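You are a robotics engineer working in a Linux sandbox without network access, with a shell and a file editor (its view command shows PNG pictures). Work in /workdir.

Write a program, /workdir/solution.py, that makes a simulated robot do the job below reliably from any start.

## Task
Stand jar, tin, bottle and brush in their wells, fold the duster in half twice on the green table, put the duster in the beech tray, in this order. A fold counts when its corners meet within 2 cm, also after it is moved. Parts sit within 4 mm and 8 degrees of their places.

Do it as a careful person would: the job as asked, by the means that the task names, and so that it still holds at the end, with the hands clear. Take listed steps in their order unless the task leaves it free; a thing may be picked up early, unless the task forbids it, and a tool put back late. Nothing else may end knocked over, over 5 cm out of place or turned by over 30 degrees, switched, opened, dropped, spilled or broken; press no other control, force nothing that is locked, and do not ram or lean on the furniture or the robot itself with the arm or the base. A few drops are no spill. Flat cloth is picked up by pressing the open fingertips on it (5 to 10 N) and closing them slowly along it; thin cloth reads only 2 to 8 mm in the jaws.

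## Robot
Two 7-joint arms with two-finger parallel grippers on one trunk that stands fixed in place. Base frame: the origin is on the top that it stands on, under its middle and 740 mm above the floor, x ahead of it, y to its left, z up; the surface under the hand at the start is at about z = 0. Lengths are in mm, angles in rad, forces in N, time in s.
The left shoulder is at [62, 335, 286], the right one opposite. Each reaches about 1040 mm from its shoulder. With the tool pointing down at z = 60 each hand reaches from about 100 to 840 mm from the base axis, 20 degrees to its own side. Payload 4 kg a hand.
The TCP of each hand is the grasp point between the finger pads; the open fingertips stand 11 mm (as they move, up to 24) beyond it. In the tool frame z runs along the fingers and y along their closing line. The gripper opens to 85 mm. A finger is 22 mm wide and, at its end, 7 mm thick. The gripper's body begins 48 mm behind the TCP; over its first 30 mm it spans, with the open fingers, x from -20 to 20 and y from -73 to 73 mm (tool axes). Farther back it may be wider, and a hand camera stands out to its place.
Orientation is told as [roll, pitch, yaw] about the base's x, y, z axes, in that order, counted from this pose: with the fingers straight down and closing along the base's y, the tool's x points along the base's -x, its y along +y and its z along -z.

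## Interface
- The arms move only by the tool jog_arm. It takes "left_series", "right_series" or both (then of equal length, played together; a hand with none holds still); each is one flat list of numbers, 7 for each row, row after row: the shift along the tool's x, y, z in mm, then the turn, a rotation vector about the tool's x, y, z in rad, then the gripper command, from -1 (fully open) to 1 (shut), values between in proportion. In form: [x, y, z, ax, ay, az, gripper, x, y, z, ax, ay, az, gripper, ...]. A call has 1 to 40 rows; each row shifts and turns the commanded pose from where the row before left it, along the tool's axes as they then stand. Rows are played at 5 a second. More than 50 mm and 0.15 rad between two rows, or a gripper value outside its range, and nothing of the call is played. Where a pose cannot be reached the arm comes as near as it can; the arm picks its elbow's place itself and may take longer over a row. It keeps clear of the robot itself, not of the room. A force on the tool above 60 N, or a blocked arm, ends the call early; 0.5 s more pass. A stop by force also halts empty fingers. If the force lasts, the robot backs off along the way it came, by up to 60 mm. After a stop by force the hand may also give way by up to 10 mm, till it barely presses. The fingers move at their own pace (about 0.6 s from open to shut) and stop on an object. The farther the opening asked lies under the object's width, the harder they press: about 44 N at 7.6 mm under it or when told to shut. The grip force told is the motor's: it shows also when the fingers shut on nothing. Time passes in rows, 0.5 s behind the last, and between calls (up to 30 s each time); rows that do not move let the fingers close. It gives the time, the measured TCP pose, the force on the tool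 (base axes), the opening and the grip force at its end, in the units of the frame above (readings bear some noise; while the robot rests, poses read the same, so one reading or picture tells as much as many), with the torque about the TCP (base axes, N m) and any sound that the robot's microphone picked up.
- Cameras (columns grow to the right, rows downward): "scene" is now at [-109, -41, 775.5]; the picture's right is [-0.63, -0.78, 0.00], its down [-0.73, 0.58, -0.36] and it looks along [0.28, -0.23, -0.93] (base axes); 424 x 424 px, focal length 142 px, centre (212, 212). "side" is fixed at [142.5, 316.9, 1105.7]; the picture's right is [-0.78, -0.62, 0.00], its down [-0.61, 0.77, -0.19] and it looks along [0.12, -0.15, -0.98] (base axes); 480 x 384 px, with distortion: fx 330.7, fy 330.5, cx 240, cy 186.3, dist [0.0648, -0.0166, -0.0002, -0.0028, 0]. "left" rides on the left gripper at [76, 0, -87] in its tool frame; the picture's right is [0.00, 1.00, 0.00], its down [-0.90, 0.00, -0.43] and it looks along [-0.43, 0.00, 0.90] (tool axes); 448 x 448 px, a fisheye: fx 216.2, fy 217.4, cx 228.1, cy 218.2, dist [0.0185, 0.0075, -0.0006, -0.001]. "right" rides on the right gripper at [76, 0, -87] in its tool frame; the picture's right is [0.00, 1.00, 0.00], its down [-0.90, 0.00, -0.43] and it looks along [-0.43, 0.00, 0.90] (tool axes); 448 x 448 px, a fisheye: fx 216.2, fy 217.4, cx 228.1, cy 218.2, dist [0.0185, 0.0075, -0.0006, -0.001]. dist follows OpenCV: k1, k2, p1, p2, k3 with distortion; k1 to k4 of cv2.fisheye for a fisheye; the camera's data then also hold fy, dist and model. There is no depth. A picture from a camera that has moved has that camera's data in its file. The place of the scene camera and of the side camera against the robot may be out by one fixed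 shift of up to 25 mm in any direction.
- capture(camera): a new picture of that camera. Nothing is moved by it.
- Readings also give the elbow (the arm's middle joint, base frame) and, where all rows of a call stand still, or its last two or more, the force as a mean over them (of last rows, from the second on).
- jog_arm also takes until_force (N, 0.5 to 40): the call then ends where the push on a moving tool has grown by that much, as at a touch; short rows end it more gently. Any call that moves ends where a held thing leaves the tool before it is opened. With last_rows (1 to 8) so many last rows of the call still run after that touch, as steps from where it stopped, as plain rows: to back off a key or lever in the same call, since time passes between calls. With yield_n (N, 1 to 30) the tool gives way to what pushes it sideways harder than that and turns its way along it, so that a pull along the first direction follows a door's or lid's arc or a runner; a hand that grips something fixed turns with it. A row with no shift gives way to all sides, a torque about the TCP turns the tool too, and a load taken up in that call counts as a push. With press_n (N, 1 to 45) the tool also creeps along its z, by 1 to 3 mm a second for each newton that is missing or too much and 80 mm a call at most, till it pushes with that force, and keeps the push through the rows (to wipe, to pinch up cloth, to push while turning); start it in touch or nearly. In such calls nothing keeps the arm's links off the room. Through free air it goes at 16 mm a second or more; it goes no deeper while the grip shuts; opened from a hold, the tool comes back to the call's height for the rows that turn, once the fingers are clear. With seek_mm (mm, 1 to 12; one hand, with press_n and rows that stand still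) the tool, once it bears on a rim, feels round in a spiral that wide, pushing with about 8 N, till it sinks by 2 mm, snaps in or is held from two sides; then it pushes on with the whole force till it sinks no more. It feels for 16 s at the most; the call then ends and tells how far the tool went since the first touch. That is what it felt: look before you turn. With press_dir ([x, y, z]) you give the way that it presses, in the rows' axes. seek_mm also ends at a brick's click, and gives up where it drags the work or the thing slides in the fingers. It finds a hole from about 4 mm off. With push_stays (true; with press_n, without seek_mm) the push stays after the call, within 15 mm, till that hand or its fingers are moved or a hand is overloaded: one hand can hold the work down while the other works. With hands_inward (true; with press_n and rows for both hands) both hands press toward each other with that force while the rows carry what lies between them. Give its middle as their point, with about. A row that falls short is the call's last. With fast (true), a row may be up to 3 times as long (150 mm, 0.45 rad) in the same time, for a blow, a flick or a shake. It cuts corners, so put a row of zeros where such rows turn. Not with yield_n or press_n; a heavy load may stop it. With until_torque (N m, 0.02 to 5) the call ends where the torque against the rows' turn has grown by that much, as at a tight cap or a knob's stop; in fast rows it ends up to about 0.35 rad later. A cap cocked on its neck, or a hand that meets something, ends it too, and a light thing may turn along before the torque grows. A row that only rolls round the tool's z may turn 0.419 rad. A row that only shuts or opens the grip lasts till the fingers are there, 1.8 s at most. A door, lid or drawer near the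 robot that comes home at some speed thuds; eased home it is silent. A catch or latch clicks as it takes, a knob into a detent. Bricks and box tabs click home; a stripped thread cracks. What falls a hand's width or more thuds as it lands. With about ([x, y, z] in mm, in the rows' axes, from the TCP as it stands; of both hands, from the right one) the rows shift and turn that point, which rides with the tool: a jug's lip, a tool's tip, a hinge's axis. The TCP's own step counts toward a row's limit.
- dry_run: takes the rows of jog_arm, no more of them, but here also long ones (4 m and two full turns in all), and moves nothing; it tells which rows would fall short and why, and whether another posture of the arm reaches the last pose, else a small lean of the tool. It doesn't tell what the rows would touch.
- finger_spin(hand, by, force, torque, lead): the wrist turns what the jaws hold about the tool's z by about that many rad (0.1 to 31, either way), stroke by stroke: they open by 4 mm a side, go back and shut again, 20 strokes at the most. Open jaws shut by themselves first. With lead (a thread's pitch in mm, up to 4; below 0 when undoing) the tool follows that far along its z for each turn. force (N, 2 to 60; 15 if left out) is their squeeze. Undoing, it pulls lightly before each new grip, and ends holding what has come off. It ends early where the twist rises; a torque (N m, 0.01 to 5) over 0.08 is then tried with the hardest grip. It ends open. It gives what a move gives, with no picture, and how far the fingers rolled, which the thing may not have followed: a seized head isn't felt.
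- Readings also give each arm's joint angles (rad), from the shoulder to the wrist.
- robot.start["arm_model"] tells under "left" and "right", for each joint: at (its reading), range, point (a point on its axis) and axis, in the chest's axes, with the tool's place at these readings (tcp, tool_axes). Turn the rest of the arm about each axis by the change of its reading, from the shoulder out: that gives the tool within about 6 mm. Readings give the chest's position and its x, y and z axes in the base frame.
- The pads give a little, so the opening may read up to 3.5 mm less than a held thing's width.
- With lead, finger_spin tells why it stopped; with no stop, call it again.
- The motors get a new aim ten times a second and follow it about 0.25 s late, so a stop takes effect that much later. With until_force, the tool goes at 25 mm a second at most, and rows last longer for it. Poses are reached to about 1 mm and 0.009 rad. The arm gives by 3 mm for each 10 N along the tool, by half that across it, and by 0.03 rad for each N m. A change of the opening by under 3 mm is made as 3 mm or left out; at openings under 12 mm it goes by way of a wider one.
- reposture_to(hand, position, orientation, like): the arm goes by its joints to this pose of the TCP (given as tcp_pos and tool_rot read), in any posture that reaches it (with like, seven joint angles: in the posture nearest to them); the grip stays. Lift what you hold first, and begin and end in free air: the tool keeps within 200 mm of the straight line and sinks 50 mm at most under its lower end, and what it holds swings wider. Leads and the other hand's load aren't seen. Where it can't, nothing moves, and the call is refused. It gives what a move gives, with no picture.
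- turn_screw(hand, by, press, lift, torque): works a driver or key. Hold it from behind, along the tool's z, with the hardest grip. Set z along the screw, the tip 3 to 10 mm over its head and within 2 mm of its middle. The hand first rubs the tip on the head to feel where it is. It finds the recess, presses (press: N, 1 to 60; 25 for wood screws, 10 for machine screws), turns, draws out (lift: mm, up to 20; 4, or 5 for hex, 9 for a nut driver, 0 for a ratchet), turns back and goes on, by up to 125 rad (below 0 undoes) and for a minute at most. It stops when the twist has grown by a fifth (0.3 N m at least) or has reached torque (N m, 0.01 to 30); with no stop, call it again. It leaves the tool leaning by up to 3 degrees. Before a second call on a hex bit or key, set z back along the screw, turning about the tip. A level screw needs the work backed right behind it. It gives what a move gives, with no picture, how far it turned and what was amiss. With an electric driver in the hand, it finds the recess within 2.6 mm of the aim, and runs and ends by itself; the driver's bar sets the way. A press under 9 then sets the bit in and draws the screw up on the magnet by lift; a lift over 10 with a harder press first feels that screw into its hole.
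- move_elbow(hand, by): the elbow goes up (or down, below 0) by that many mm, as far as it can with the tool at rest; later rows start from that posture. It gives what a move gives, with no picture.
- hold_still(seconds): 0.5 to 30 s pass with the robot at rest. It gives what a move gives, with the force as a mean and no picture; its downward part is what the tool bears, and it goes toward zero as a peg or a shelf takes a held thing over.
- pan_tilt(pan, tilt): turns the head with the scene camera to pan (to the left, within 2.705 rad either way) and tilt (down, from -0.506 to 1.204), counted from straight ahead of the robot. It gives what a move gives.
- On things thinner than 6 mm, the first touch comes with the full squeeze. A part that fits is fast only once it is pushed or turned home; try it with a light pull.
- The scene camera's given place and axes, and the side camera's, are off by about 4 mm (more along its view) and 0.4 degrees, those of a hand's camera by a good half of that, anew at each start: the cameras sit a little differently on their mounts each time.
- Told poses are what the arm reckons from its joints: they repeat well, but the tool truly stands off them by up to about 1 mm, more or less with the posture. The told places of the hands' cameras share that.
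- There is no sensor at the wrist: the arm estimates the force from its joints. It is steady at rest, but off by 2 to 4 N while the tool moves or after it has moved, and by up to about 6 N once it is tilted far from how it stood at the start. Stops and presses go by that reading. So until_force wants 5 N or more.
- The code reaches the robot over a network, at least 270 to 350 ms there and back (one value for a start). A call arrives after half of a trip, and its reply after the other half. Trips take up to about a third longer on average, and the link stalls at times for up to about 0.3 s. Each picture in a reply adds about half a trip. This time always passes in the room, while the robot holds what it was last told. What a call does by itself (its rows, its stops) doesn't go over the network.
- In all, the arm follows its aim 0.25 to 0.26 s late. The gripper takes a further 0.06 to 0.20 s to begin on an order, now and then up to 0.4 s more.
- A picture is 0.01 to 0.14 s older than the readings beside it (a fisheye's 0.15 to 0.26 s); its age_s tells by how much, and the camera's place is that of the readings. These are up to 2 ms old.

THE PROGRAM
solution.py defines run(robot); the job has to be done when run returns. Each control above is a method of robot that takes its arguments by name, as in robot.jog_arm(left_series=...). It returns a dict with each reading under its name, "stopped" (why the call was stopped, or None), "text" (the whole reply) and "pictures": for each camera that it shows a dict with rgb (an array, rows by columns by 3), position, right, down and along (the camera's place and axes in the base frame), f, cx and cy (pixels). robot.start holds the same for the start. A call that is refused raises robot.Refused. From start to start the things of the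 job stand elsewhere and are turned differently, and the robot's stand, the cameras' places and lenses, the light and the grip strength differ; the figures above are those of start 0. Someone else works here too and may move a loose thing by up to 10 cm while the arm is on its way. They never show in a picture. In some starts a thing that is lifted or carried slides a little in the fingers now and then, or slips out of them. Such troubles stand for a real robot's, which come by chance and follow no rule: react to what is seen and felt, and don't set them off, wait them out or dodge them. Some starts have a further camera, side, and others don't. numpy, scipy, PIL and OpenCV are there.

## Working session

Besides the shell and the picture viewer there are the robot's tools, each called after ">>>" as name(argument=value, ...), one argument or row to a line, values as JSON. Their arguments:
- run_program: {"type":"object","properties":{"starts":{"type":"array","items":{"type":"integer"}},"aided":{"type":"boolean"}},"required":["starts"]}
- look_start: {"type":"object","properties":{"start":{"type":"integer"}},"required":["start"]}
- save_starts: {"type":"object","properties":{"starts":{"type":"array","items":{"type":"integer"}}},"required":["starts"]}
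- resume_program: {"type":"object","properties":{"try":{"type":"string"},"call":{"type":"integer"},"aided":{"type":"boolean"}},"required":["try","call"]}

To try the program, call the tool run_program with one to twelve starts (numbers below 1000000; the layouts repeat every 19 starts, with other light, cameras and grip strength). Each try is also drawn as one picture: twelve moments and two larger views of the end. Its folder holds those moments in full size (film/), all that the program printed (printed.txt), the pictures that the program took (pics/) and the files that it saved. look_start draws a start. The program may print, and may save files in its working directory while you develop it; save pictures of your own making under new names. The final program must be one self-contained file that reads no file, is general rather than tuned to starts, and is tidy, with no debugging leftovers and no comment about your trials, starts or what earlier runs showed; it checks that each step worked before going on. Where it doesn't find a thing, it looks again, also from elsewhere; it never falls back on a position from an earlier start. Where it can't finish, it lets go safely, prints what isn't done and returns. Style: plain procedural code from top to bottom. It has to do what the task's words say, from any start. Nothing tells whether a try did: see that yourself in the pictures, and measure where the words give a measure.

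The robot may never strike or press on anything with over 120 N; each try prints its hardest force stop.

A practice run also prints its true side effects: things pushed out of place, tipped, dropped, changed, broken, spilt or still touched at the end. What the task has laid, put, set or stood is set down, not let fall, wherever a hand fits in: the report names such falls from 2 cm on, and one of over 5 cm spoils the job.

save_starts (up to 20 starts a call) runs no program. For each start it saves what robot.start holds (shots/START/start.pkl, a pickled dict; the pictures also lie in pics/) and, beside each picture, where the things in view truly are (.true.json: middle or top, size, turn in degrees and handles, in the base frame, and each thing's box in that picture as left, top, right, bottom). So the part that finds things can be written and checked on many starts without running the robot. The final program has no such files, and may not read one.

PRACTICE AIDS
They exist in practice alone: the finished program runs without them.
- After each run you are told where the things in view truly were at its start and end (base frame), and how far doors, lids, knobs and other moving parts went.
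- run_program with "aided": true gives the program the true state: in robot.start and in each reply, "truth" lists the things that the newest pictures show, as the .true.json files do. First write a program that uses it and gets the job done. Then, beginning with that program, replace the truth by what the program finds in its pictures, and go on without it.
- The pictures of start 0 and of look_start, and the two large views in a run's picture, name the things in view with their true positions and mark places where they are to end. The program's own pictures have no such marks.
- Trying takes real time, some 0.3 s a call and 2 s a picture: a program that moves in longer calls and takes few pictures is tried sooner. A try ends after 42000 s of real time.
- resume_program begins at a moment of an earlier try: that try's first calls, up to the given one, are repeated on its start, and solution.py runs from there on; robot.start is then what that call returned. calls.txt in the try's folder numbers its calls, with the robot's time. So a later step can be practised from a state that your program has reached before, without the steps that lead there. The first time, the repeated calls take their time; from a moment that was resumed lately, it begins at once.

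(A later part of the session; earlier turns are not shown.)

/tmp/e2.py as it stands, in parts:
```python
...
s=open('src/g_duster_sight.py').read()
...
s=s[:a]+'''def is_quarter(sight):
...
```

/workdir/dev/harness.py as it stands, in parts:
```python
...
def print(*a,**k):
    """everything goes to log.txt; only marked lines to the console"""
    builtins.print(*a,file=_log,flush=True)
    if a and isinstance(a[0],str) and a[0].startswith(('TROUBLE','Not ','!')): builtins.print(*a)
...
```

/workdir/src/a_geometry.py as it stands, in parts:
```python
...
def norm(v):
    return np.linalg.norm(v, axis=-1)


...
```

```bash
cd /workdir && cat src/i_stow.py src/j_duster.py src/z_run.py
```

```text
# ---------------------------------------------------------------- carrying the folded duster

# The folded duster is carried by the middle of its last fold, from which its layers hang as they did in the folding.
# One fingertip stands this far inside the fold. The other starts this far outside it, and scoops the fold up.
SCOOP_INSET, SCOOP_OUTSET = 30.0, 10.0
# How deep the outer one presses, and how much higher the inner one stands. In the tray a firm press would drag the tray along.
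SCOOP_PRESS = {"table": (3.0, 6.0), "tray": (0.0, 3.0)}
CARRYING_HEIGHT = 265.0
# The way of the fingertips up from the scoop, as distances along the duster and heights.
PEELING = np.array([(-8.0, 60), (-35, 105), (-80, 140), (-110, 165), (-110, CARRYING_HEIGHT)])
# Their way into the tray: distances from its middle, heights, and how far the wrist leans ahead.
STOWING = np.array([(-190.0, CARRYING_HEIGHT, 0.0), (-190, 152, 0.2), (-100, 135, 0.4), (-50, 110, 0.4),
                    (0, 75, 0.4), (33, 45, 0.4), (56, 14, 0.4)])
# How far it leans ahead when the duster is laid on the table.
TABLE_LEAD = 0.65
# Laying it with its other face up (-1) and with the same face up (1), each with its price.
FACES = (-1, 0.0), (1, 2.5)


def over_tray(sight):
    return box_distance(sight["box"][0], scene["solids"]["tray"][0]) < 0


def inside_tray(sight):
    """Whether all of the duster lies within the tray's rim, as the same view shows it."""
    return over_tray(sight) and fit_tray(sight["view"]) and box_distance(sight["outline"], scene["solids"]["tray"][0]).max() < 0


def fit_tray(view):
    """Fit the tray's rim to a view. Tells whether it is about where it was thought to be."""
    middle, angle = scene["solids"]["tray"][0][:2]
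    edges = np.concatenate([box_edges((middle, angle, *np.subtract(TRAY_SIZE, walls)), TRAY_TOP) for walls in (0, 10)])
    contrast, shift, swing = snap(view, edges, middle, 14.0, 0.06)
    print("tray", round(contrast, 2), (middle + shift).round(), round(math.degrees(angle + swing), 1))  # DEBUG
    if contrast > 1.15:
        scene["solids"]["tray"] = (middle + shift, angle + swing, *TRAY_SIZE), TRAY_TOP
    return contrast > 1.15


def look_at_tray():
    """Look straight down on the tray and note exactly where it is."""
    for distance in (320, 380, 270):
        middle = scene["solids"]["tray"][0][0]
        view = look_at(middle + UP * TRAY_TOP, distance)
        if fit_tray(view):
            return
        find_tray([view], middle, 300)
        if fit_tray(view):
            return
    raise Trouble("the tray cannot be made out")


def scoops(hand, folds, outwards, outset=SCOOP_OUTSET):
    """The two ways for a hand to scoop up folds that face `outwards`: (costs, the hand's spin, its poses)."""
    options = []
    for spin in (-np.pi / 2, np.pi / 2):
        poses = pinching(hand, folds + outwards * (outset - SCOOP_INSET) / 2, angle_of(outwards) + spin)
        options.append((solo_cost(hand, poses) + footing_cost(poses) + 2 * norm(lean_of(poses[1])) ** 2, spin, poses))
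    return options


def tray_lanes():
    """The four ways to draw the duster over the tray's rim and lay it down: stations, leads, directions and costs."""
    tray, angle = scene["solids"]["tray"][0][:2]
    ways = heading(angle + np.arange(4) * np.pi / 2)[:, None]
    outside = tray - ways * np.repeat([145, 190, 235], 3)[:, None] + across(ways) * np.tile([-80, 0, 80], 3)[:, None]
    return at_height(tray + ways * STOWING[:, :1], STOWING[:, 1]), STOWING[:, 2], ways[:, 0], lying_cost(outside, False)


def table_lanes(hand):
    """The same for laying it on the table again."""
    ends, ways, costs = lanes(140.0, 110.0, DUSTER / 2 + 30, [hand])
    costs = costs + reach_cost(hand, ends) + reach_cost(hand, ends - ways * 250) + norm(ends - scene["solids"]["duster"][0][0]) / 3000
    ends, ways, costs = best_lanes(ends, ways, costs)
    tips = laying_tips(ends - ways * 15, ways, 128.0, 110.0)
    tips = np.concatenate([at_height(tips[:, :1], CARRYING_HEIGHT), tips + UP * 4], 1)
    return tips, np.full(tips.shape[1], TABLE_LEAD), ways, costs + stowing_costs(ends, ways) / 2


def plan_laying(hand, spin, sway, tips, leads, ways, costs):
    """The best of these lanes for a hand that holds the duster with this spin, leaning by `sway` along the fold."""
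    leans = ways[:, None] * leads[:, None] + across(ways)[:, None] * sway
    paths = holding(hand, tips, angle_of(ways)[:, None] + spin, leans)
    costs = (costs + 2 * norm(lean_of(paths[1][:, -1]) - leans[:, -1]) ** 2
             + np.max(pose_cost(hand, paths) + 0.03 * wrap(facing_of(paths[1]) - angle_of(tips - SHOULDER[hand])) ** 2
                      + tight(things_gap(in_base(paths, hand_hull(30)), ("duster", "board", "tray")), 8, 30), -1))
    best = np.argmin(costs)
    return dict(cost=costs[best], way=ways[best], lead=leads[-1], path=(paths[0][best], paths[1][best]))


def stowing_costs(folds, outwards):
    """How hard it is to take the folded duster to the tray, if its last fold lies like this."""
    return np.min([costs + plan_laying(hand, -spin, 0.0, *tray_lanes())["cost"]
                   for hand in HANDS for costs, spin, _ in scoops(hand, folds, outwards)], 0)


def plan_carry(fold, outward, place):
    """Plan to scoop up the fold and lay the duster in the tray or on the table.

    It is best laid with its other face up: that evens the layers out, and shows the one that was hidden.
    """
    outset, best = SCOOP_OUTSET, {"cost": np.inf}
    if ground(fold - outward * DUSTER / 4) == TRAY_FLOOR:
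        outset = np.clip(-box_distance(fold, scene["solids"]["tray"][0]) - 18, 0, SCOOP_OUTSET)
    for hand in HANDS:
        options = [option for option in scoops(hand, fold, outward, outset) if option[0] < min(best["cost"], 12)]
        free = options and (tray_lanes() if place == "tray" else table_lanes(hand))
        for (cost, spin, take), (sign, price) in itertools.product(options, FACES):
            plan = plan_laying(hand, sign * spin, sign * lean_of(take[1]) @ across(outward), *free)
            plan.update(cost=plan["cost"] + cost + price, hand=hand, take=take, outward=outward, opening=SCOOP_INSET + outset)
            plan.update(sign=sign)  # DEBUG
            best = min(best, plan, key=lambda option: option["cost"])
    return best


def scoop(plan):
    """Pick up the fold. The wrist leans outward, so that the inner fingertip stands on the layers and the outer one beside them."""
    hand, take, outward, width = plan["hand"], plan["take"], plan["outward"], plan["opening"]
    depth, step = SCOOP_PRESS["tray" if ground(tips_of(take)) == TRAY_FLOOR else "table"]

    def pose(opening, height):
        tilt = min(math.asin(step / (opening + 7)), 0.2)
        axes = tool_axes(facing_of(take[1]), lean_of(take[1]) + outward * tilt)
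        rise = height + (opening / 2 + 7) * math.sin(tilt) + 11 * abs(axes[2, 0])
        return tip_pose(tips_of(take) + outward * (opening - width) / 2 + UP * rise, axes, opening)

    go(hand, pose(width, 90), opening=width)
    if not (move(hand, pose(width, 35)) and move(hand, pose(width, 10), until_force=10)
            and jog({hand: [pose(width, -depth)] * 3}, pressing=True)):
        arm[hand, "missed"].append(take)
        raise Trouble(f"the {hand} hand cannot reach the duster there")
    print("pressed", arm["readings"][hand + "_contact_force"], (pose_of(hand)[0] - pose(width, 0)[0]).round(1))  # DEBUG
    openings = [*np.arange(width, 0, -5), 0.0, 0.0, 0.0]
    jog({hand: [pose(opening, -depth) for opening in openings]}, {hand: openings}, pressing=True)
    jog({hand: [pose(0.0, height) for height in (3, 8, 25)]})
    arm["lifted"] = [opening_of(hand)]  # DEBUG
    print("scooped", opening_of(hand))  # DEBUG
    check_layers(hand, 2.6, 15.0)


def carry_folded(sight, place):
    """Take the folded duster by its last fold, and lay it in the tray or anew on the table."""
    middle, angle = sight["box"][:2]
    outward = max(heading(angle + np.arange(4) * np.pi / 2), key=lambda way: way @ scene["last fold"])
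    plan = plan_carry(middle + outward * extent(sight, middle, outward), outward, place)
    if plan["cost"] > 12:
        raise Trouble("the folded duster cannot be carried from where it lies")
    hand, take, path = plan["hand"], plan["take"], plan["path"]
    print("stow", round(plan["cost"], 2), hand, lean_of(take[1]).round(2), plan["way"].round(2), plan["opening"])  # DEBUG
    arm["plan"] = plan  # DEBUG
    scoop(plan)
    tips = at_height(tips_of(pose_of(hand)) + outward * PEELING[:, :1], PEELING[:, 1])
    carry({hand: holding(hand, tips, facing_of(take[1]), lean_of(take[1]))}, 20.0)
    travel(hand, (path[0][0], path[1][0]), lowest=min(path[0][0, 2], pose_of(hand)[0][2]), step=30.0)
    carry({hand: path}, 20.0)
    scene["last fold"] = plan["way"]
    expect_duster(tips_of(pose_of(hand)) - plan["way"] * STOWING[-1, 0])
    let_go([hand], 30.0, plan["way"] * plan["lead"])


# ---------------------------------------------------------------- spreading, folding and putting away

# How two hands lift and lay the cloth: the distance between them, the cloth's width and hanging length, its drag,
# how far they draw back as they lift, how far the first wrist leans outward at the pinch, how far both lean ahead as the
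# laying begins and ends (which keeps the lower layers from ending short), how deep they press, how often they may try,
# the least and the most that the first should hold, their openings before and after, and their pace.
SPREAD = dict(span=200.0, width=DUSTER, hang=DUSTER - 34, drag=70.0, draw=90.0, tilt=0.0, leads=(0.0, -0.35),
              depth=1.0, tries=3, thickness=(0.0, 85.0), opening=PINCH_OPENING, release=30.0, step=30.0)
STRETCH = dict(SPREAD, span=330.0, width=380.0, hang=250.0, drag=40.0, draw=0.0, leads=(0.0, 0.0))
FIRST_FOLD = dict(STRETCH, span=278.0, width=DUSTER + 24, hang=150.0, drag=150.0, tries=1, release=26.0, step=25.0)
SECOND_FOLD = dict(span=130.0, width=DUSTER / 2 + 30, hang=155.0, drag=150.0, draw=0.0, tilt=0.4, leads=(0.55, 0.62),
                   depth=2.0, tries=1, thickness=(3.3, 8.0), opening=48.0, release=20.0, step=15.0)
# How far inside the hem the corners of the tilted fingertips stand.
HEM_BITE = 6.0
# The drags for a fold, each with its price: the shorter ones are for where there is little room.
FOLD_DRAGS = (150.0, 0.0), (110.0, 0.6), (70.0, 1.6)
# A pinch near a corner would tuck it under, so it keeps this far from the crosses.
CORNER_CLEARANCE = 32.0
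# For each number of folds: from how far the duster is looked at, and how thick it lies.
LOOKS = (400.0, 2.0), (320.0, 4.0), (240.0, 6.0)
# How often the twice folded duster may be laid down in each place before it is spread and folded anew.
LAYINGS = {"table": 3, "tray": 3}
# The time, in seconds, after which the program gives up.
TIME_LIMIT = 9000.0


def clear_part(sight, trace):
    """The part of a trace that is not near a corner, nor near an end where a corner may be hidden."""
    along = 4.0 * np.arange(len(trace))
    from_end = np.minimum(along, along[::-1])
    clear, apart = from_end >= 44, np.ones(len(trace), bool)
    for _, place, _ in sight["crosses"]:
        index = np.argmin(norm(trace - place))
        if norm(trace[index] - place) < 8 and from_end[index] < 40:
            clear |= (from_end >= 16) & (np.abs(along - along[index]) < CROSSES_APART - 2 * CORNER_CLEARANCE)
        apart &= norm(trace - place) > CORNER_CLEARANCE
    usable = np.flatnonzero(clear & apart)
    return trace[usable[0]:usable[-1] + 1] if len(usable) else trace[:0]


def body_side(sight, point, line):
    """The direction across the line in which more of the cloth lies."""
    side = across(unit(line))
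    return side * (1 if side @ (at_height(sight["points"][sight["mask"]].mean(0)) - point) > 0 else -1)


def edge_holds(sight, sharp):
    """Pairs of points on one stripe: (cost, points, their ways to each other, the length of stripe between them).

    The corners of the edge that is held stay as they are, while the other two are drawn out. So sharp ones are best held.
    """
    pairs = []
    for trace in sight["traces"][:4]:
        part, gain = clear_part(sight, trace), 0.8 * sum(norm(trace - place).min() < 12 for place in sharp)
        count = min(len(part), int(SPREAD["span"] / 4) + 1)
        for length in {count, min(count, 36)}:
            for first in {0, len(part) - length} if length < count else {(len(part) - length) // 2}:
                piece = part[first:first + length]
                if length > 29 and norm(piece[0] - piece[-1]) > 112:
                    span = 4.0 * (length - 1)
                    inwards = unit(piece[8] - piece[0]), unit(piece[-9] - piece[-1])
                    pairs.append(((SPREAD["span"] - span) / 50 - gain + DICE.uniform(0, 0.4), piece[[0, -1]], inwards, span))
    return sorted(pairs, key=lambda pair: pair[0])


def far_holds(sight):
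    """Pairs of points far apart that lie near the hem, or at the ends of the heap: (cost, points)."""
    places = [(0.0, point) for trace in sight["traces"] if len(clear_part(sight, trace)) for point in clear_part(sight, trace)[[0, -1]]]
    places += [(1 - score, place + way * CORNER_CLEARANCE) for score, place, ways in sight["crosses"] for way in ways]
    cloth = at_height(sight["points"][sight["mask"]])
    for way in heading(sight["box"][1] + np.arange(8) * np.pi / 4):
        ring = cloth[np.abs(norm(cloth - cloth[np.argmax(cloth @ way)]) - 66) < 4]
        places.append((0.8, ring.mean(0)))
    inner = ndimage.binary_erosion(sight["mask"], iterations=4).astype(np.float32)
    places = [(doubt + DICE.uniform(0, 0.3), point) for doubt, point in places if read_at(sight, inner, point) > 0.5
              and all(norm(point - place) > CORNER_CLEARANCE - 3 for _, place, _ in sight["crosses"])]
    pairs = [(doubt_a + doubt_b + max(STRETCH["span"] - norm(b - a), 0) / 80, np.array([a, b]))
             for (doubt_a, a), (doubt_b, b) in itertools.combinations(places, 2) if 130 < norm(b - a) < STRETCH["span"] + 20]
    return sorted(pairs, key=lambda pair: pair[0])


def plan_spread(sight, sharp, inset):
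    """The best plan to lift the duster by one edge, pinching this far inside its stripe, and lay it out flat."""
    best, pairs = {"cost": np.inf}, edge_holds(sight, sharp)
    if not pairs:
        return best
    ends, ways, costs = pair_lanes(SPREAD)
    middles = ends - ways * CROSSES_APART / 2
    costs = costs + np.minimum(line_cost(middles, across(ways), FIRST_FOLD), 0.5 + line_cost(middles, ways, FIRST_FOLD))
    for cost, points, inwards, span in pairs:
        if cost + 0.3 < best["cost"]:
            body = body_side(sight, np.mean(points, 0), points[1] - points[0])
            plan = plan_pair(points + body * inset, inwards, body, dict(SPREAD, span=span), ends, ways, costs - costs.min())
            print("edge", round(span), round(cost, 2), round(plan["cost"], 2))  # DEBUG
            best = min(best, dict(plan, cost=plan["cost"] + cost), key=lambda option: option["cost"])
    return best


def plan_stretch(sight):
    """The best plan to lift the duster by two points far apart: pulled taut, it falls into one plain fold and shows an edge."""
    best, (ends, ways, costs) = {"cost": np.inf}, pair_lanes(STRETCH)
    costs = costs + np.minimum(*(line_cost(ends - ways * 100 + across(ways) * sign * 80, unit(ways + across(ways) * sign), SPREAD)
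                                 for sign in (1, -1)))
    for (cost, points), sign in itertools.product(far_holds(sight)[:10], (1, -1)):
        if cost + 0.3 < best["cost"]:
            line = unit(points[1] - points[0])
            plan = plan_pair(points, (line, -line), across(line) * sign, STRETCH, ends, ways, costs - costs.min())
            best = min(best, dict(plan, cost=plan["cost"] + cost), key=lambda option: option["cost"])
    return best


def single_holds(sight):
    """Points to lift the duster by with one hand: (cost, point, the direction to the hem). Best is an end of a long stripe."""
    holds_found = []
    for trace in sight["traces"]:
        part = clear_part(sight, trace)
        for point in part[[0, len(part) // 2, -1]] if len(part) else []:
            index = np.argmin(norm(trace - point))
            hem = -body_side(sight, point, trace[index + 4] - trace[index - 4])
            holds_found.append((-max(index, len(trace) - index) / 50 - len(trace) / 100, point, hem))
    for score, place, ways in sight["crosses"]:
        holds_found += [(-score / 2, place + way * CORNER_CLEARANCE, -other) for way, other in (ways, ways[::-1])]
    inner = at_height(sight["points"][ndimage.binary_erosion(sight["mask"], iterations=12)])
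    for point in DICE.permutation(inner)[:20]:
        if all(norm(point - place) > 2 * CORNER_CLEARANCE for _, place, _ in sight["crosses"]):
            holds_found.append((1 - norm(point - sight["box"][0]) / 200, point, unit(point - sight["box"][0])))
    if not holds_found:
        raise Trouble("the duster shows no place to take it by")
    return holds_found


def hang_and_lay(sight):
    """Lift the duster with one hand until it hangs, and draw it out, edges upward, where both hands reach it."""
    hang = 1.25 * DUSTER
    hold_costs, points, hems = (np.repeat(part, 12, 0) for part in zip(*single_holds(sight)))
    turns = np.tile(np.arange(12) * np.pi / 6, len(points) // 12)
    hold_costs = hold_costs + 0.5 * np.cos(turns) ** 2 + DICE.uniform(0, 0.3, len(turns))
    options = []
    for hand in HANDS:
        takes = pinching(hand, points, angle_of(hems) + turns)
        take_costs = solo_cost(hand, takes) + footing_cost(takes)
        if take_costs.min() > 4:
            continue
        ends, ways, costs = lanes(hang, 30.0, 190.0, [hand])
        waists = [ends - ways * back for back in (0, 0.7 * hang)]
        costs = costs + sum(reach_cost(each, waist) for each in HANDS for waist in waists) / 2 + reach_cost(hand, ends - ways * hang)
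        ends, ways, costs = best_lanes(ends, ways, costs)
        costs = costs + line_cost(ends - ways * 150, ways, dict(STRETCH, span=300.0)) + DICE.uniform(0, 0.2, len(costs))
        tips = laying_tips(ends, ways, hang, 30.0)
        facings = angle_of(-ways)[:, None] + turns[:12, None, None]
        paths = holding(hand, tips + 0 * facings[..., None], facings)
        lay_costs = costs + solo_cost(hand, paths).max(-1)
        twists = 0.5 * (1 - np.cos(turns[:, None] - turns[:12]))
        total = (hold_costs + take_costs)[:, None] + twists + lay_costs.min(1)
        take, spin = np.unravel_index(np.argmin(total), total.shape)
        lane = np.argmin(lay_costs[spin])
        options.append((total.min(), hand, (takes[0][take], takes[1][take]), (paths[0][spin, lane], paths[1][spin, lane]),
                        ends[lane] - ways[lane] * hang / 2))
    if not options:
        raise Trouble("no hand can get at the duster")
    cost, hand, take, path, middle = min(options, key=lambda option: option[0])
    print("hang", hand, round(cost, 2), tips_of(take).round(), "->", tips_of(path)[[0, -1]].round().tolist())  # DEBUG
    pinch({hand: take})
    carry_alone(hand, sight["box"][0], path, hang + 130, 30.0)
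    expect_duster(middle)
    let_go([hand])


def plan_first_fold(lines):
    """The cloth is to hang from one of these middle lines, so that its halves fall together, and be laid down like that."""
    best, floor = {"cost": np.inf}, np.inf
    for drag, price in FOLD_DRAGS:
        if price + 0.3 > best["cost"]:
            break
        ends, ways, costs = pair_lanes(dict(FIRST_FOLD, drag=drag))
        costs = costs + price + line_cost(ends - ways * DUSTER / 4, ways, SECOND_FOLD)
        floor = min(floor, costs.min())
        for (doubt, (a, b), inward), sign in itertools.product(lines, (1, -1)):
            line = unit(b - a)
            style = dict(FIRST_FOLD, drag=drag, span=min(norm(b - a), CROSSES_APART) + 12)
            plan = plan_pair((a - 6 * line, b + 6 * line), (line, -line), inward * sign, style, ends, ways, costs)
            plan.update(doubt=doubt, sign=sign)  # DEBUG
            best = min(best, dict(plan, cost=plan["cost"] + doubt / 10 + 0.2 * (sign < 0)), key=lambda option: option["cost"])
    return dict(best, floor=floor)


def look_at_hem(half):
    """Look closely at the middle of the half-folded duster's hem, and give the place where it ends."""
    hem, inward, steps = at_height(half["hem"], ground(half["hem"]) + 2), half["inward"], np.arange(-15, 14, 0.5)
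    view = look_at(hem, 150)
    points = hem + inward * steps[:, None] + across(inward) * np.linspace(-22, 22, 23)[:, None, None]
    blue = sample(view["blue"], project(view, points)).mean(0)
    return half["hem"] + inward * np.clip(steps[0] + 0.5 * np.sum(1 - blue[steps < 8] / (np.median(blue[steps > 6]) + 0.01)), -5, 5)


def plan_second_fold(half):
    """The same for the half-folded cloth. A tilted pinch right at the hem gathers both its layers alike."""
    points = look_at_hem(half) + half["inward"] * (HEM_BITE + 11 * math.cos(SECOND_FOLD["tilt"])), half["fold"] - half["inward"] * 12
    line = unit(points[1] - points[0])
    best = {"cost": np.inf}
    for drag, price in FOLD_DRAGS:
        if price + 0.3 > best["cost"]:
            break
        style = dict(SECOND_FOLD, drag=drag, span=norm(points[1] - points[0]))
        ends, ways, costs = pair_lanes(style)
        costs = costs + price + stowing_costs(ends, ways) / 2
        plans = [plan_pair(points, (line, -line), across(line) * sign, style, ends, ways, costs) for sign in (1, -1)]
        best = min(best, *plans, key=lambda option: option["cost"])
    return best


def release_duster():
    """After a mishap: set the cloth down and lift the hands clear."""
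    shut = [hand for hand in HANDS if arm[hand, "opening"] < 1]
    if shut:
        expect_duster(np.mean([pose_of(hand)[0] for hand in shut], 0))
    if any(holds(hand) for hand in shut):
        let_go(shut)
    low = [hand for hand in HANDS if pose_of(hand)[0][2] < 130]
    for hand in HANDS:
        arm[hand, "opening"] = max(arm[hand, "opening"], 30.0)
    if low:
        jog({hand: [pose_of(hand), (at_height(pose_of(hand)[0], 140), pose_of(hand)[1])] for hand in low})
    part_hands()


def open_duster(sight, tries):
    """Take the unfolded duster one step on. Tells whether that was its first fold."""
    sharp = sharp_corners(sight) if sight["area"] > 0.8 else []
    doubt = min(8 + 2 * tries["flat"], 13 + tries["flat"] / 3)
    lines = [line for line in middle_lines(sight, sharp) if line[0] < doubt and len(sharp) > 3 - tries["flat"] // 8]
    tries["flat"] += sight["area"] > 0.8
    if lines:
        plan = plan_first_fold(lines)
        print("fold plan", round(plan["cost"], 2), round(plan.get("floor", 9), 2))  # DEBUG
        if plan["cost"] < plan["floor"] + 4 + tries["flat"] / 2:
            record("flat", sight, plan)  # DEBUG
            lift_and_lay(plan)
            return True
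    in_vain = tries["edges"] if sight["area"] < 0.6 else 0
    tries["edges"] = 0
    if in_vain > 1 or is_quarter(sight) and open_corner(sight) or sight["area"] < 0.34 and over_tray(sight):
        hang_and_lay(sight)
        return False
    edge = plan_spread(sight, sharp, 16.0 * (in_vain > 0 or half_of(sight) is not None))
    stretch = plan_stretch(sight) if edge["cost"] > 5 else edge
    plan = stretch if stretch["cost"] < edge["cost"] - 2 - 4 * (sight["area"] > 0.6) else edge
    if plan["cost"] < 7 + 3 * sight["area"] and (plan is edge or tries["stretches"] < 2):
        tries["edges"], tries["stretches"] = (in_vain + 1, 0) if plan is edge else (0, tries["stretches"] + 1)
        lift_and_lay(plan)
    else:
        tries["stretches"] = 0
        hang_and_lay(sight)
    return False


def fold_again(sight):
    """Make the second fold, if the first one is good. Tells whether it was made."""
    half = half_of(sight)
    record(1, sight, half)  # DEBUG
    if half is None or half["error"] > 24:
        return False
    plan = plan_second_fold(half)
    print("second plan", round(plan["cost"], 2))  # DEBUG
    if plan["cost"] > 12:
        return False
    scene["last fold"] = plan["way"]
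    lift_and_lay(plan)
    return True


def time_left():
    return TIME_LIMIT - arm["readings"]["time_s"]


def allowed_gap():
    """The greatest estimated gap between the corners that is let pass. It leaves a margin as long as there is time to do better."""
    return np.interp(time_left(), (800, 2000, 4000, 8000), (28.0, 18.0, 15.0, 13.5))


def move_quarter(sight, gap, tries):
    """Take the twice folded duster to the tray if its corners meet; if they nearly do, lay it anew. Tells whether it was moved."""
    place = "tray" if over_tray(sight) or gap < allowed_gap() + 2 + tries["table"] else "table"
    tries[place] += 1
    if gap > 28 or tries[place] > LAYINGS[place]:
        return False
    if place == "tray":
        look_at_tray()
    carry_folded(sight, place)
    return True


def fold_and_stow():
    """Spread the duster, fold it twice and lay it in the tray. After each step it is looked at; a bad fold is made anew."""
    folds, mishaps, tries = 0, 0, collections.Counter()
    while mishaps < 12 and time_left() > 0:
        try:
            if mishaps:
                release_duster()
            sight = look_at_duster(*LOOKS[folds])
            if folds == 0:
                record(0, sight, None)  # DEBUG
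                folds = int(open_duster(sight, tries))
            elif folds == 1:
                # A second fold that goes wrong leaves the first one out of shape too.
                folds, tries = 0, collections.Counter()
                folds = 2 * fold_again(sight)
            else:
                gap = corner_gap(sight) if is_quarter(sight) else np.inf
                record(2, sight, dict(gap=gap))  # DEBUG
                if gap < allowed_gap() and inside_tray(sight):
                    return
                folds = 2 * move_quarter(sight, gap, tries)
            mishaps = 0
        except Trouble as trouble:
            print(f"Looking again: {trouble}.")
            mishaps += 1
    raise Trouble("the duster could not be folded and put away")


# ---------------------------------------------------------------- the job

def get_ready():
    """Before the fine work on the duster: measure both hands' cameras, and the tray's place."""
    try:
        for hand in HANDS:
            calibrate(hand)
        look_at_tray()
    except Trouble as trouble:
        print(f"Going on with rougher measures: {trouble}.")


def check_wells():
    """Look whether the four things still stand in their wells, and stand them in again if not."""
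    hand = min(HANDS, key=lambda each: norm(scene["solids"]["holder"][0][0] - SHOULDER[each]) + 1000 * ((each, "mount") not in scene))
    try:
        for name in BANDS:
            check_well(name, hand)
    except Trouble as trouble:
        print(f"Looking again: {trouble}.")
        scene["surveyed"] = False
        stand_in_wells()


def run(robot):
    to_do = ["standing jar, tin, bottle and brush in their wells", "folding the duster twice and putting it in the tray"]
    try:
        begin(robot)
        stand_in_wells()
        to_do.pop(0)
        get_ready()
        fold_and_stow()
        to_do = ["the last check of the wells"]
        check_wells()
        print("Done.")
    except Trouble as trouble:
        print(f"Giving up: {trouble}. Not done: {'; '.join(to_do)}.")
    try:
        if "park" in scene:
            release_duster()
            for hand in HANDS:
                park(hand)
    except Trouble as trouble:
        print(f"The hands are not parked: {trouble}.")
```

```bash
cd /workdir && cat > dev/b1.py <<'E'
import json,glob,sys,numpy as np
for d in sorted(glob.glob('/workdir/runs/139_*'),key=lambda s:int(s.split('start')[1])):
    print('==',d.split('_')[-1])
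    for l in open(d+'/rec.jsonl'):
        r=json.loads(l)
        if r['stage']!=2 or r['C'] is None: continue
        C=np.array(r['C']); way=np.array(r['last']); a=np.array([-way[1],way[0],0]); 
        m=np.median(C,0); o=np.argsort(C[:,2])
        g=max(np.linalg.norm(C[i]-C[j]) for i in range(4) for j in range(i))
        V=r.get('var') or {}; p=r['plan']
        print(f"v{r['v']:03d} c{r['call']} {'T' if r['tray'] else 'q'} {g:4.0f}/{min(r['m']['gap'],99):3.0f} ",' '.join(f"{i}({(C[i]-m)@way:3.0f},{(C[i]-m)@a:3.0f},{C[i,2]:2.0f})" for i in o),'sg',p.get('sign'),p.get('hand'),'ld',p.get('lead'),'lift',r['lifted'],V.get('src'),V.get('press'),V.get('peel'),'end',None if 'endlean' not in r else round(float(np.array(r['endlean'])@way),2))
E
python3 dev/b1.py; sed -n 272,284p src/g_duster_sight.py; sed -n 1,75p src/h_duster_moves.py
```

```text
== start99
== start100
v071 c330 q   19/ 17  0(  5,  5, 1) 1( -3,  0, 1) 2( -6,  2, 2) 3(  3, -3,18) sg None None ld None lift [4.7, 3.7] None None None end None
v076 c348 q   41/ 21  3( 34,  9, 1) 2(  1, -2, 7) 1( -2,  1,18) 0( -0, -6,18) sg -1 right ld 0.4 lift [4.3] table None back end 0.4
v081 c368 q   32/ 19  0( 12, 14, 1) 1( -2, -3, 1) 2( -6,  7, 1) 3( 10,-10,21) sg -1 right ld 0.65 lift [4.0] table None back end 0.65
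v086 c387 q   44/ 21  3( 31, 16, 1) 2( -3, -4, 1) 1( -3,  4,17) 0(  3,-14,17) sg -1 right ld 0.4 lift [4.0] table None back end 0.4
v102 c598 q   38/ 23  3( 34,  1, 1) 0( -3,  8, 7) 1( -2, -2,13) 2( -1,  1,13) sg None None ld None lift [4.0, 3.7] table None back end None
v107 c618 q   38/ 29  0( -9, -2, 1) 1( -8,  5, 1) 2( 26,-12, 6) 3( 12, 17,21) sg -1 left ld 0.4 lift [2.8] table None back end 0.4
== start102
v048 c264 q   15/ 10  0(  4,  1, 1) 1( -4, -3, 1) 2( -5,  1, 2) 3(  5,  1,12) sg None None ld None lift [2.3, 3.6] None None None end None
v054 c287 T   36/ 10  3( 17, 29, 5) 2( -0, -1, 7) 1( -1,  1, 8) 0( -0, -0,14) sg -1 left ld 0.4 lift [2.9] table None back end 0.4
== start104
v056 c472 q   23/ 18  0( -6,  0, 1) 1(  4, -4, 1) 3(  1, 15,14) 2(  1, -4,15) sg None None ld None lift [4.3, 4.1] None None None end None
v061 c490 q   35/ 19  3( 14,-25, 1) 2( 18,  9, 1) 0( -2,  3, 5) 1( -1,  2, 8) sg -1 left ld 0.4 lift [3.6] table None back end 0.4
v066 c508 q   29/ 20  0( -4,  1, 2) 1(  5, -3, 2) 2(  0, -6, 8) 3(  9, 22, 9) sg -1 left ld 0.65 lift [4.3] table None back end 0.65
v071 c526 q   34/ 22  0( -4, -1, 1) 3( 12,-22, 1) 2( 17, 12, 2) 1( -1, -1, 7) sg -1 left ld 0.4 lift [5.5] table None back end 0.4
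v089 c760 q   36/ 24  3(  7, 20, 1) 1(  7, -2, 5) 0( 10,-15, 9) 2( -9,  1,11) sg None None ld None lift [3.1, 4.3] table None back end None
v093 c777 q   37/ 22  3(  7, 21, 1) 1(  8, -2, 5) 0( 10,-15, 9) 2( -9,  2,11) sg -1 left ld 0.4 lift [2.4] table None back end -0.14
v097 c794 q   36/ 23  3( 10, 21, 1) 1(  8, -3, 5) 0( 10,-15, 9) 2( -8,  3,11) sg -1 left ld 0.65 lift [1.9] table None back end -0.22
v101 c811 q   37/ 23  3(  9, 21, 1) 1(  7, -3, 5) 0( 10,-15, 9) 2( -7,  3,11) sg -1 left ld 0.4 lift [1.9] table None back end -0.14
== start105
v041 c205 q   40/ 34  0(  4, -0, 1) 3( -3, -6, 3) 2( -8,  0, 7) 1( 26,  4,28) sg None None ld None lift [3.7, 5.2] None None None end None
v050 c291 q   16/ 15  1( 11, -0, 1) 2( -2,  0, 1) 3( -3,  6, 3) 0(  1, -1, 6) sg None None ld None lift [4.8, 4.1] None None None end None
v056 c315 T   26/ 21  3(  0, -3, 7) 0( 16, 15, 8) 2( -2,  3,12) 1(  1, -4,18) sg -1 left ld 0.4 lift [3.3] table None back end 0.4
v062 c335 T   16/  9  1( 10, -2, 5) 2( -1,  3, 5) 3( -3,  7, 7) 0(  1, -3, 8) sg -1 left ld 0.4 lift [4.8] tray [-0.7, 5.5] back end 0.31
v068 c355 T   31/ 25  0( 16, 19, 8) 3( -0, -1, 8) 2( -3,  0,11) 1(  2, -5,22) sg -1 left ld 0.4 lift [4.8] tray [0.0, 3.0] back end 0.4
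v086 c521 q   13/ 17  0( -1, -6, 1) 3(  7,  1, 1) 1( -6,  3, 3) 2( -1, -2, 4) sg None None ld None lift [5.5, 4.4] tray [0.0, 3.0] back end None
v091 c539 q   52/  8  1( -3, -9, 1) 2( 46,  8, 3) 0( -4,  1, 4) 3(  4, -1, 7) sg -1 right ld 0.65 lift [3.0] table None back end 0.65
v097 c561 T   51/ 39  0( -9,  1, 5) 3(  8, -2, 5) 1(-10,  9, 8) 2( 25,-23,27) sg -1 left ld 0.4 lift [3.0] table None back end 0.4
v108 c685 q   29/ 25  3(  5,  5, 1) 2(-15, -3, 1) 1( -1,-17, 4) 0(  1, 13, 7) sg None None ld None lift [4.1, 3.3] table None back end None
v112 c703 q   29/ 24  3(  3,  5, 1) 2(-18, -2, 1) 1( -2,-17, 4) 0(  1, 12, 6) sg -1 right ld 0.4 lift [1.9] table None back end 0.07
v117 c721 q   32/ 28  0(  8,-17, 2) 1(  3, 14, 7) 3( -4,  1,15) 2(-14, -1,18) sg -1 right ld 0.65 lift [3.0] table None back end 0.65
v122 c740 q   26/ 25  3( 11,  5, 1) 2( -9, -2, 1) 1(  2,-17, 4) 0(  1,  9, 8) sg -1 right ld 0.4 lift [3.3] table None back end 0.4
== start108
v047 c272 q   21/ 18  3( 14,-11, 1) 0( -3,  1, 2) 1( -1,  0, 7) 2(  1, -0, 8) sg None None ld None lift [3.6, 4.1] None None None end None
v052 c290 q   71/ 29  1( -2,-14, 1) 2( 15, 29, 1) 0( -9, 11, 6) 3( 39,-36,12) sg -1 right ld 0.4 lift [3.6] table None back end 0.4
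v067 c478 q   35/ 14  0( -0, -8, 1) 3( 31,  5, 1) 1( -2, -0, 7) 2(  1,  0, 8) sg None None ld None lift [2.4, 4.1] table None back end None
v072 c499 q   35/ 17  0( -0, -8, 1) 3( 31,  5, 1) 1( -2, -0, 7) 2(  1,  0, 8) sg -1 left ld 0.4 lift [2.4] table None back end 0.09
v076 c517 q   35/ 15  0( -0, -8, 1) 3( 31,  6, 1) 1( -2, -0, 8) 2(  1,  0, 8) sg -1 right ld 0.4 lift [2.0] table None back end -0.26
v081 c538 q   34/ 14  0( -1, -8, 1) 3( 29,  7, 1) 1( -3, -1, 8) 2(  2,  0, 8) sg -1 left ld 0.4 lift [2.4] table None back end 0.09
v086 c560 q   34/ 18  0( -1, -8, 1) 3( 29,  9, 1) 1( -3, -1, 8) 2(  2,  0, 8) sg -1 left ld 0.4 lift [2.0] table None back end 0.09
v090 c578 q   34/ 18  0( -1, -8, 1) 3( 29, 10, 1) 1( -3, -1, 8) 2(  2,  1, 9) sg -1 right ld 0.65 lift [2.0] table None back end -0.42
v094 c596 q   34/ 16  0( -1, -8, 1) 3( 28, 10, 1) 1( -4, -1, 8) 2(  2,  0, 9) sg -1 right ld 0.65 lift [2.0] table None back end -0.42
== start109
v049 c331 q   38/ 17  1( -5,  1, 1) 2(  5, -4, 1) 0( -6, -3, 9) 3( 22,  9,26) sg None None ld None lift [3.5, 4.3] None None None end None
v054 c351 q   37/ 21  0( -0, -2, 1) 3( 29, -9, 1) 1( -7, -5, 9) 2(  2,  6,13) sg -1 left ld 0.65 lift [3.5] table None back end 0.65
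v059 c369 q   37/ 21  2( 17,-18, 1) 1(-13,  2, 2) 0(-11, -2,11) 3( 11, 12,21) sg -1 left ld 0.4 lift [3.5] table None back end 0.4
v064 c388 q   39/ 20  0( -3, -2, 1) 3( 32, -8, 1) 1( -5, -1,10) 2(  4,  5,11) sg -1 left ld 0.65 lift [3.5] table None back end 0.65
v096 c846 q   44/ 23  1(  5,-11, 1) 2(-11,  1, 1) 0( -2, -3,10) 3( 19, 30,10) sg None None ld None lift [3.5, 4.3] table None back end None
v101 c865 q   50/ 23  3( 23,-33, 4) 0( 11, 15, 6) 2(-12,  0, 8) 1(-11, -1, 9) sg -1 left ld 0.4 lift [4.3] table None back end 0.22
v106 c885 q   33/ 19  1(  6, -4, 1) 2( -6,  3, 1) 0( -6, -4,10) 3( 10, 24,15) sg -1 left ld 0.4 lift [4.3] table None back end 0.4
v111 c905 q   39/ 31  3( 13,-18, 7) 0( 18, 18, 8) 2(-14,  0,21) 1(-12, -1,22) sg -1 left ld 0.65 lift [5.9] table None back end 0.56
== start110
v040 c186 q   24/ 18  2( -1, -1, 1) 1( -2,  4, 2) 3( 17,-11, 3) 0( -3, -1, 4) sg None None ld None lift [3.5, 3.5] None None None end None
v045 c206 q   29/ 19  0( 21, 13, 1) 1(  1, -7, 1) 2( -5, -0, 2) 3(  2, -1, 4) sg -1 left ld 0.4 lift [2.9] table None back end 0.4
v050 c225 q   16/ 15  3( 10,  1, 1) 2( -3,  4, 2) 1( -5,  7, 3) 0(  1, -6, 4) sg -1 left ld 0.65 lift [2.9] table None back end 0.65
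v056 c246 T   37/ 14  0( 25,-21, 5) 1( -3,  1, 5) 2( -4,  3, 7) 3(  4,  0, 8) sg -1 left ld 0.4 lift [2.9] table None back end 0.25
v062 c266 T   37/ 16  0( 21,-21, 5) 1( -2,  4, 5) 2( -7,  4, 6) 3(  9,  3, 8) sg 1 left ld 0.4 lift [3.5] tray [-0.7, 5.5] up end 0.25
v066 c283 T   38/ 27  0( 18,-17, 5) 1( -8,  8, 5) 2(-12,  6, 6) 3( 22,  8,10) sg 1 left ld 0.4 lift [1.9] tray [-0.7, 5.5] back end 0.25
v075 c364 q   27/ 17  0( 12, 12, 1) 3( -8, -7, 1) 1(  5,  5, 4) 2( -9, -2, 8) sg None None ld None lift [3.5, 3.8] tray [-0.7, 5.5] back end None
v080 c383 q   26/ 16  1( 18,  2, 1) 2( -6,  8, 1) 0(  5, -8, 3) 3( -7,  6, 3) sg -1 left ld 0.65 lift [3.2] table None back end 0.65
v086 c405 T   39/ 31  0( 20, 17, 5) 3(-10, -6, 8) 1( 13,  4, 9) 2(-12, -6,12) sg -1 left ld 0.4 lift [2.9] table None back end 0.25
v107 c681 q   36/ 15  2( -3,  1, 1) 3( 32,  9, 2) 1( -2,  1, 3) 0(  2, -1,12) sg None None ld None lift [3.5, 3.5] table None back end None
v113 c701 T   33/ 15  0( 11,  8, 5) 1( -7, -4, 8) 2( -8,  1,11) 3( 22,-13,11) sg -1 left ld 0.4 lift [3.2] table None back end 0.25
v117 c717 T   30/ 25  2( -1, -0, 5) 1( -1,  1, 6) 3( 25, 13, 7) 0(  1,  0,14) sg -1 left ld 0.4 lift [3.8] tray [0.0, 3.0] up end 0.25
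v123 c737 T   26/ 13  2( -1, -0, 5) 1( -2,  2, 7) 3( 19, 17, 7) 0(  1, -1,15) sg 1 left ld 0.4 lift [4.5] tray [0.0, 3.0] up end 0.25
v129 c757 T   27/ 13  2( -2, -1, 5) 1( -4,  4, 7) 3( 21, 13, 7) 0(  1, -1,14) sg 1 left ld 0.4 lift [3.8] tray [-0.7, 5.5] back end 0.25
== start112
v042 c246 q   26/ 21  1( 16, 12, 1) 2( -4, -5, 1) 0(  2,  3,12) 3( -2, -3,13) sg None None ld None lift [4.0, 2.3] None None None end None
v046 c266 q   27/ 21  1( 13, 12, 1) 2( -7, -6, 1) 0(  4,  5,10) 3( -4, -5,14) sg -1 right ld 0.4 lift [2.0] table None back end -0.0
v050 c286 q   27/ 22  1( 12, 12, 1) 2( -7, -6, 1) 0(  5,  5,10) 3( -4, -6,14) sg -1 right ld 0.4 lift [2.0] table None back end -0.0
v054 c306 q   27/ 23  1( 12, 12, 1) 2( -7, -6, 1) 0(  5,  5,10) 3( -4, -6,14) sg -1 right ld 0.4 lift [2.3] table None back end -0.0
v073 c531 q   21/ 16  0(  5,  1, 1) 1( -5,  1, 1) 2( -6, -4, 2) 3(  9, -2,17) sg None None ld None lift [3.6, 2.3] table None back end None
v078 c553 q   23/ 18  0(  5,  2, 1) 1( -6,  1, 1) 2( -6, -3, 3) 3( 10, -1,18) sg -1 left ld 0.4 lift [2.3] table None back end 0.31
v082 c571 q   25/ 15  0(  5,  1, 1) 1( -6,  1, 1) 2( -6, -3, 3) 3( 12, -2,19) sg -1 right ld 0.65 lift [2.0] table None back end 0.11
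v087 c593 q   25/ 16  0(  5,  1, 1) 1( -5,  1, 1) 2( -6, -3, 3) 3( 13, -2,19) sg -1 left ld 0.4 lift [2.0] table None back end 0.31
v092 c614 q   27/ 18  0(  5,  1, 1) 1( -5,  1, 1) 2( -5, -3, 3) 3( 14, -3,19) sg -1 left ld 0.4 lift [2.0] table None back end 0.31
v096 c633 q   28/ 18  0(  5,  1, 1) 1( -6,  1, 1) 2( -5, -2, 3) 3( 15, -3,19) sg -1 right ld 0.65 lift [2.3] table None back end -0.0
v100 c651 q   28/ 19  0(  6,  1, 1) 1( -5,  1, 1) 2( -6, -3, 3) 3( 16, -3,19) sg -1 right ld 0.65 lift [2.3] table None back end -0.0
v113 c781 q   18/ 18  2( 10,  4, 3) 1( -5, -1, 6) 0( -7,  0, 8) 3(  5,  0,20) sg None None ld None lift [4.0, 4.3] table None back end None
v118 c799 q   17/ 18  3( 13, -3, 1) 0(  0, -2, 2) 1( -3,  2, 2) 2( -0,  4, 5) sg -1 right ld 0.65 lift [3.2] table None back end 0.65
v123 c817 q   22/ 16  2( 18,  3, 2) 1( -1,  3, 5) 0( -2,  3, 6) 3(  2, -6,14) sg -1 right ld 0.65 lift [3.6] table None back end 0.65
v129 c839 T   16/ 14  3(  3,  9, 5) 0( -3,  3, 6) 1( -4, -5, 8) 2(  3, -3,11) sg -1 left ld 0.4 lift [3.6] table None back end 0.34
v135 c859 T   28/ 13  1(  0,  0, 6) 2( 24,  7, 6) 0( -2, -0, 7) 3(  0, -5,15) sg -1 left ld 0.4 lift [3.6] tray [0.0, 3.0] back end 0.23
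v141 c879 T   21/ 15  2(  8,  5, 8) 1( -0,  2,11) 0( -3, -3,12) 3(  1,-13,16) sg 1 left ld 0.4 lift [3.6] tray [0.0, 3.0] back end 0.23
v145 c895 T  207/ 99  1(-16,-29, 3) 0(-79,-137,12) 3( 16, 29,42) 2( 15, 43,52) sg 1 left ld 0.4 lift [10.4] tray [-0.7, 5.5] up end 0.23
== start114
v059 c474 q   21/ 22  2(  2,  1, 1) 1( -2, -1, 2) 3( 15,  5, 4) 0( -5, -1, 6) sg None None ld None lift [3.6, 3.6] None None None end None
v064 c493 q   22/ 19  0(  1,  1, 1) 1( -3,  1, 5) 3( 18, -6, 6) 2( -3, -3, 8) sg -1 right ld 0.4 lift [3.6] table None back end 0.4
v069 c512 q   18/ 17  1( -2, -1, 1) 2(  8, 12, 1) 0( -3, -2, 2) 3(  2,  0, 4) sg -1 right ld 0.65 lift [3.6] table None back end 0.65
v075 c532 T   29/ 10  0(  1,  0, 5) 3(  6, 24, 5) 2(  1, -5, 6) 1( -2, -1, 7) sg -1 left ld 0.4 lift [3.6] table None back end 0.35
v081 c552 T   86/ 38  0( -8, -4, 5) 2( 22,-25, 5) 3( 13, 61, 5) 1( -9, -5, 6) sg 1 left ld 0.4 lift [4.3] tray [0.0, 3.0] up end 0.35
v096 c717 q   42/ 46  1(-11, 12, 1) 2(  5,-13, 1) 0(-11,  4, 8) 3( 18, -7,25) sg None None ld None lift [3.2, 6.5] tray [0.0, 3.0] up end None
== start116
v051 c351 q   38/ 14  0(  3,  3, 1) 1( -4, -0, 1) 2( -6, -2, 2) 3( 30,-12, 7) sg None None ld None lift [4.0, 4.3] None None None end None
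v057 c373 T   59/ 42  0( 10,-22, 5) 2( -7, 10, 6) 3( 52,  9, 7) 1( -7, -0, 8) sg -1 left ld 0.4 lift [9.9] table None back end 0.4
v078 c645 q   14/ 15  0(  3,  4, 2) 3( -1, -4, 6) 2( -6, -2, 8) 1(  2,  1,16) sg None None ld None lift [4.0, 3.3] table None back end None
v084 c666 T   13/ 17  1(  5,  2, 5) 2(  1, -0, 6) 3( -2,  7, 7) 0( -0, -6, 8) sg -1 left ld 0.4 lift [4.0] table None back end 0.4
v090 c686 T   36/ 36  3(  1, -0,11) 2( -1,  0,13) 1( -5,-11,17) 0( 15, 20,17) sg -1 left ld 0.4 lift [4.0] tray [0.0, 3.0] up end 0.4
== start117
v043 c241 q   14/ 14  0( -2, -0, 1) 3(  8,  0, 1) 1( -2, -0, 4) 2(  1,  2,13) sg None None ld None lift [4.5, 4.0] None None None end None
v049 c263 T   57/  7  2( 15, 53, 5) 1(  1,  1, 7) 0( -2, -2, 9) 3(  1, -1,11) sg -1 left ld 0.4 lift [4.5] table None back end 0.4
v055 c284 T   23/ 10  2( 11, 15, 5) 1(  0, -3,10) 0( -2, -2,14) 3( -0,  3,15) sg 1 left ld 0.4 lift [4.5] tray [0.0, 3.0] up end 0.4
v060 c302 T   35/ 25  2( 11,  3, 5) 1( -1,-16,10) 3( -2, 19,16) 0( -6, -5,17) sg 1 left ld 0.4 lift [4.0] tray [0.0, 3.0] up end 0.4
v077 c515 q   11/ 13  2(  3, -1, 1) 1( -3,  1, 7) 3(  2, -4, 9) 0( -2,  2,10) sg None None ld None lift [4.0, 4.8] tray [0.0, 3.0] up end None
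v083 c536 T   42/ 26  3( 13,-18, 5) 0( -4, -3,25) 1( -3,  5,27) 2(  7, 15,32) sg -1 left ld 0.4 lift [3.2] table None back end 0.4
v089 c556 T   32/ 21  0( -7,  1, 5) 3(  8,-13, 5) 1( -7,  3, 7) 2( 12, 16,18) sg 1 left ld 0.4 lift [3.2] tray [0.0, 3.0] back end 0.4
v094 c576 T   33/ 22  0( -7,  1, 5) 3(  8,-14, 5) 1( -7,  3, 7) 2( 12, 16,17) sg -1 left ld 0.4 lift [2.5] tray [0.0, 3.0] back end 0.4
v104 c685 q   22/ 23  0(  3,  5, 1) 1( -3,-10,11) 2(-11, -5,14) 3(  4,  7,16) sg None None ld None lift [4.0, 3.5] tray [0.0, 3.0] back end None
v109 c704 q   20/ 24  3( 13, -1, 1) 2( -5,  1, 2) 1( -7,  3, 3) 0(  5, -8, 5) sg -1 right ld 0.65 lift [2.8] table None back end 0.65
v113 c722 q   21/ 22  3( 10, -1, 1) 2( -8,  1, 4) 1( -9,  3, 5) 0(  8, -9, 6) sg -1 right ld 0.4 lift [2.5] table None back end -0.26
v118 c740 q   38/ 32  0( 22, 19, 5) 1(  3, -9,10) 2(-10, -1,10) 3(  3,  1,17) sg -1 right ld 0.4 lift [3.2] table None back end 0.4
        return UNSURE_GAP
    cross = at_height(places[0], level)
    cloth = cloth_round(view, cross) - cross
    reaches = cloth @ -arms.T
    long = reaches[reaches.min(1) > -12].max(0, initial=0) - HEM
    diagonal = (cloth @ outward).max(initial=0)
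    blunt = max(long.sum() + 2 * HEM - math.sqrt(2) * diagonal, 0)
    view = look_at(cross + outward * HEM, 160, slant=0.75, side=angle_of(-outward))
    ray = cross + outward * diagonal - view["position"]
    rise = (((cloth_round(view, cross) - cross) @ outward).max(initial=0) - diagonal) / max(ray @ outward / -ray[2], 0.4)
    arm["judge"] = dict(short=short, long=long, diagonal=diagonal, blunt=blunt, rise=rise, cross=cross, arms=arms)  # DEBUG
    print("judge", np.round(short), long.round(1), round(blunt, 1), round(rise, 1))  # DEBUG
    return math.hypot(*(np.maximum(long, 0) + short), blunt / 2, 0.85 * max(rise + 5, 0))


# ---------------------------------------------------------------- handling the duster

PINCH_OPENING = 38.0
DICE = np.random.default_rng(0)
LEANS = np.arange(-1.2, 1.21, 0.1)
# The stations of the fingertips when hanging cloth is laid down. Its hem is dragged a little as soon as it touches, which
# draws its corners out. Each is: how far from the end, in hanging lengths and in drags, and the height in hanging lengths.
LAY_CURVE = np.array([(1.03, 1.15, 1.15), (1.0, 1.0, 1.01), (0.9, 0.78, 0.9), (0.79, 0.3, 0.79), (0.5, 0.07, 0.5), (0.2, 0, 0.21), (0, 0, 0)])


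def reaching(hand, tips, facing, lean, way):
    """The poses with shut fingertips at `tips` that lean by `lean`, and along `way` as far as reach demands."""
    leans = lean[..., None, :] + way[..., None, :] * LEANS[:, None]
    costs = (strain(hand, tip_pose(tips[..., None, :], tool_axes(facing[..., None], leans))) + 0.4 * LEANS ** 2
             + 9 * (norm(leans) > 0.72 + tips[..., 2:] / 600))
    return tip_pose(tips, tool_axes(facing, lean + way * LEANS[np.argmin(costs, -1)][..., None]))


def holding(hand, tips, facing, lean=np.zeros(3)):
    """The poses that hold cloth at `tips`."""
    return reaching(hand, tips, facing + 0 * tips[..., 0], lean, unit(at_height(tips - SHOULDER[hand])))


def pinching(hand, tips, facing, lean=np.zeros(3)):
    """The poses that pinch cloth under `tips`: they lean only so that both fingertips stay level."""
    return reaching(hand, at_height(tips, ground(tips)), facing, lean, heading(facing))


def tips_of(pose):
    return pose[0] + pose[1][..., 2] * tip_length(0.0)


def over(pose, height, opening):
    """A pinching pose with the fingers this far open and their lowest edges this much higher."""
    return tip_pose(tips_of(pose) + UP * (height + 11 * abs(pose[1][2, 0])), pose[1], opening)


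def hand_cost(hand, poses):
    """How hard these poses are for one arm near the cloth; from 1 on they should not be tried."""
    points = in_base(poses, hand_hull(PINCH_OPENING)[::3])
    return (strain(hand, poses) + tight(room_gap(hand, poses), 10, 50) + 0.3 * norm(lean_of(poses[1])) ** 2
            + 0.02 * wrap(facing_of(poses[1]) - angle_of(poses[0] - SHOULDER[hand])) ** 2 + missed_cost(hand, poses)
            + tight(things_gap(points, ("duster", "board")), 8, 30)
            + tight(things_gap(points, set(scene["solids"]) - {"board"}), -1, 2))


def solo_cost(hand, poses):
    """The same while the other arm is parked."""
    return hand_cost(hand, poses) + tight(arm_gap(hand, poses, scene["park"][OTHER[hand]]), 25, 80)


def pair_cost(poses):
    """The same for both arms together. The hands may come closer to each other than the links, whose places are less sure."""
    gaps = ball_gaps("left", poses["left"], poses["right"])
    links = np.minimum(gaps[..., :11, :].min((-1, -2)), gaps[..., :11].min((-1, -2)))
    return np.maximum(*(hand_cost(hand, poses[hand]) for hand in HANDS)) + tight(gaps.min((-1, -2)), -2, 25) + tight(links, 20, 90)


def footing_cost(poses, opening=PINCH_OPENING):
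    """How badly the open fingertips stand at these poses: both should be on the table, and at one height."""
    tips = tips_of(poses)[..., None, :] + poses[1][..., None, :, 1] * np.linspace(-1, 1, 5)[:, None] * (opening / 2 + 7)
    heights = np.array([ground(tips, margin) for margin in (-10, 10)])
    return np.ptp(heights, axis=(0, -1)) / 6 + tight(-box_distance(tips, scene["table"]).max(-1), 0, 10)


def reach_cost(hand, points):
    """A rough and quick measure of how hard it is for a hand to work at these points."""
    offset = at_height(points - SHOULDER[hand])
    return tight(norm(offset), 170, 330) + tight(-norm(offset), -860, -620) + tight(SIDE[hand] * angle_of(offset), -1.55, -1.2)


def lying_cost(points, stays=True):
    """How bad it is for cloth to lie at these points or, where it does not stay, to be dragged over them."""
```

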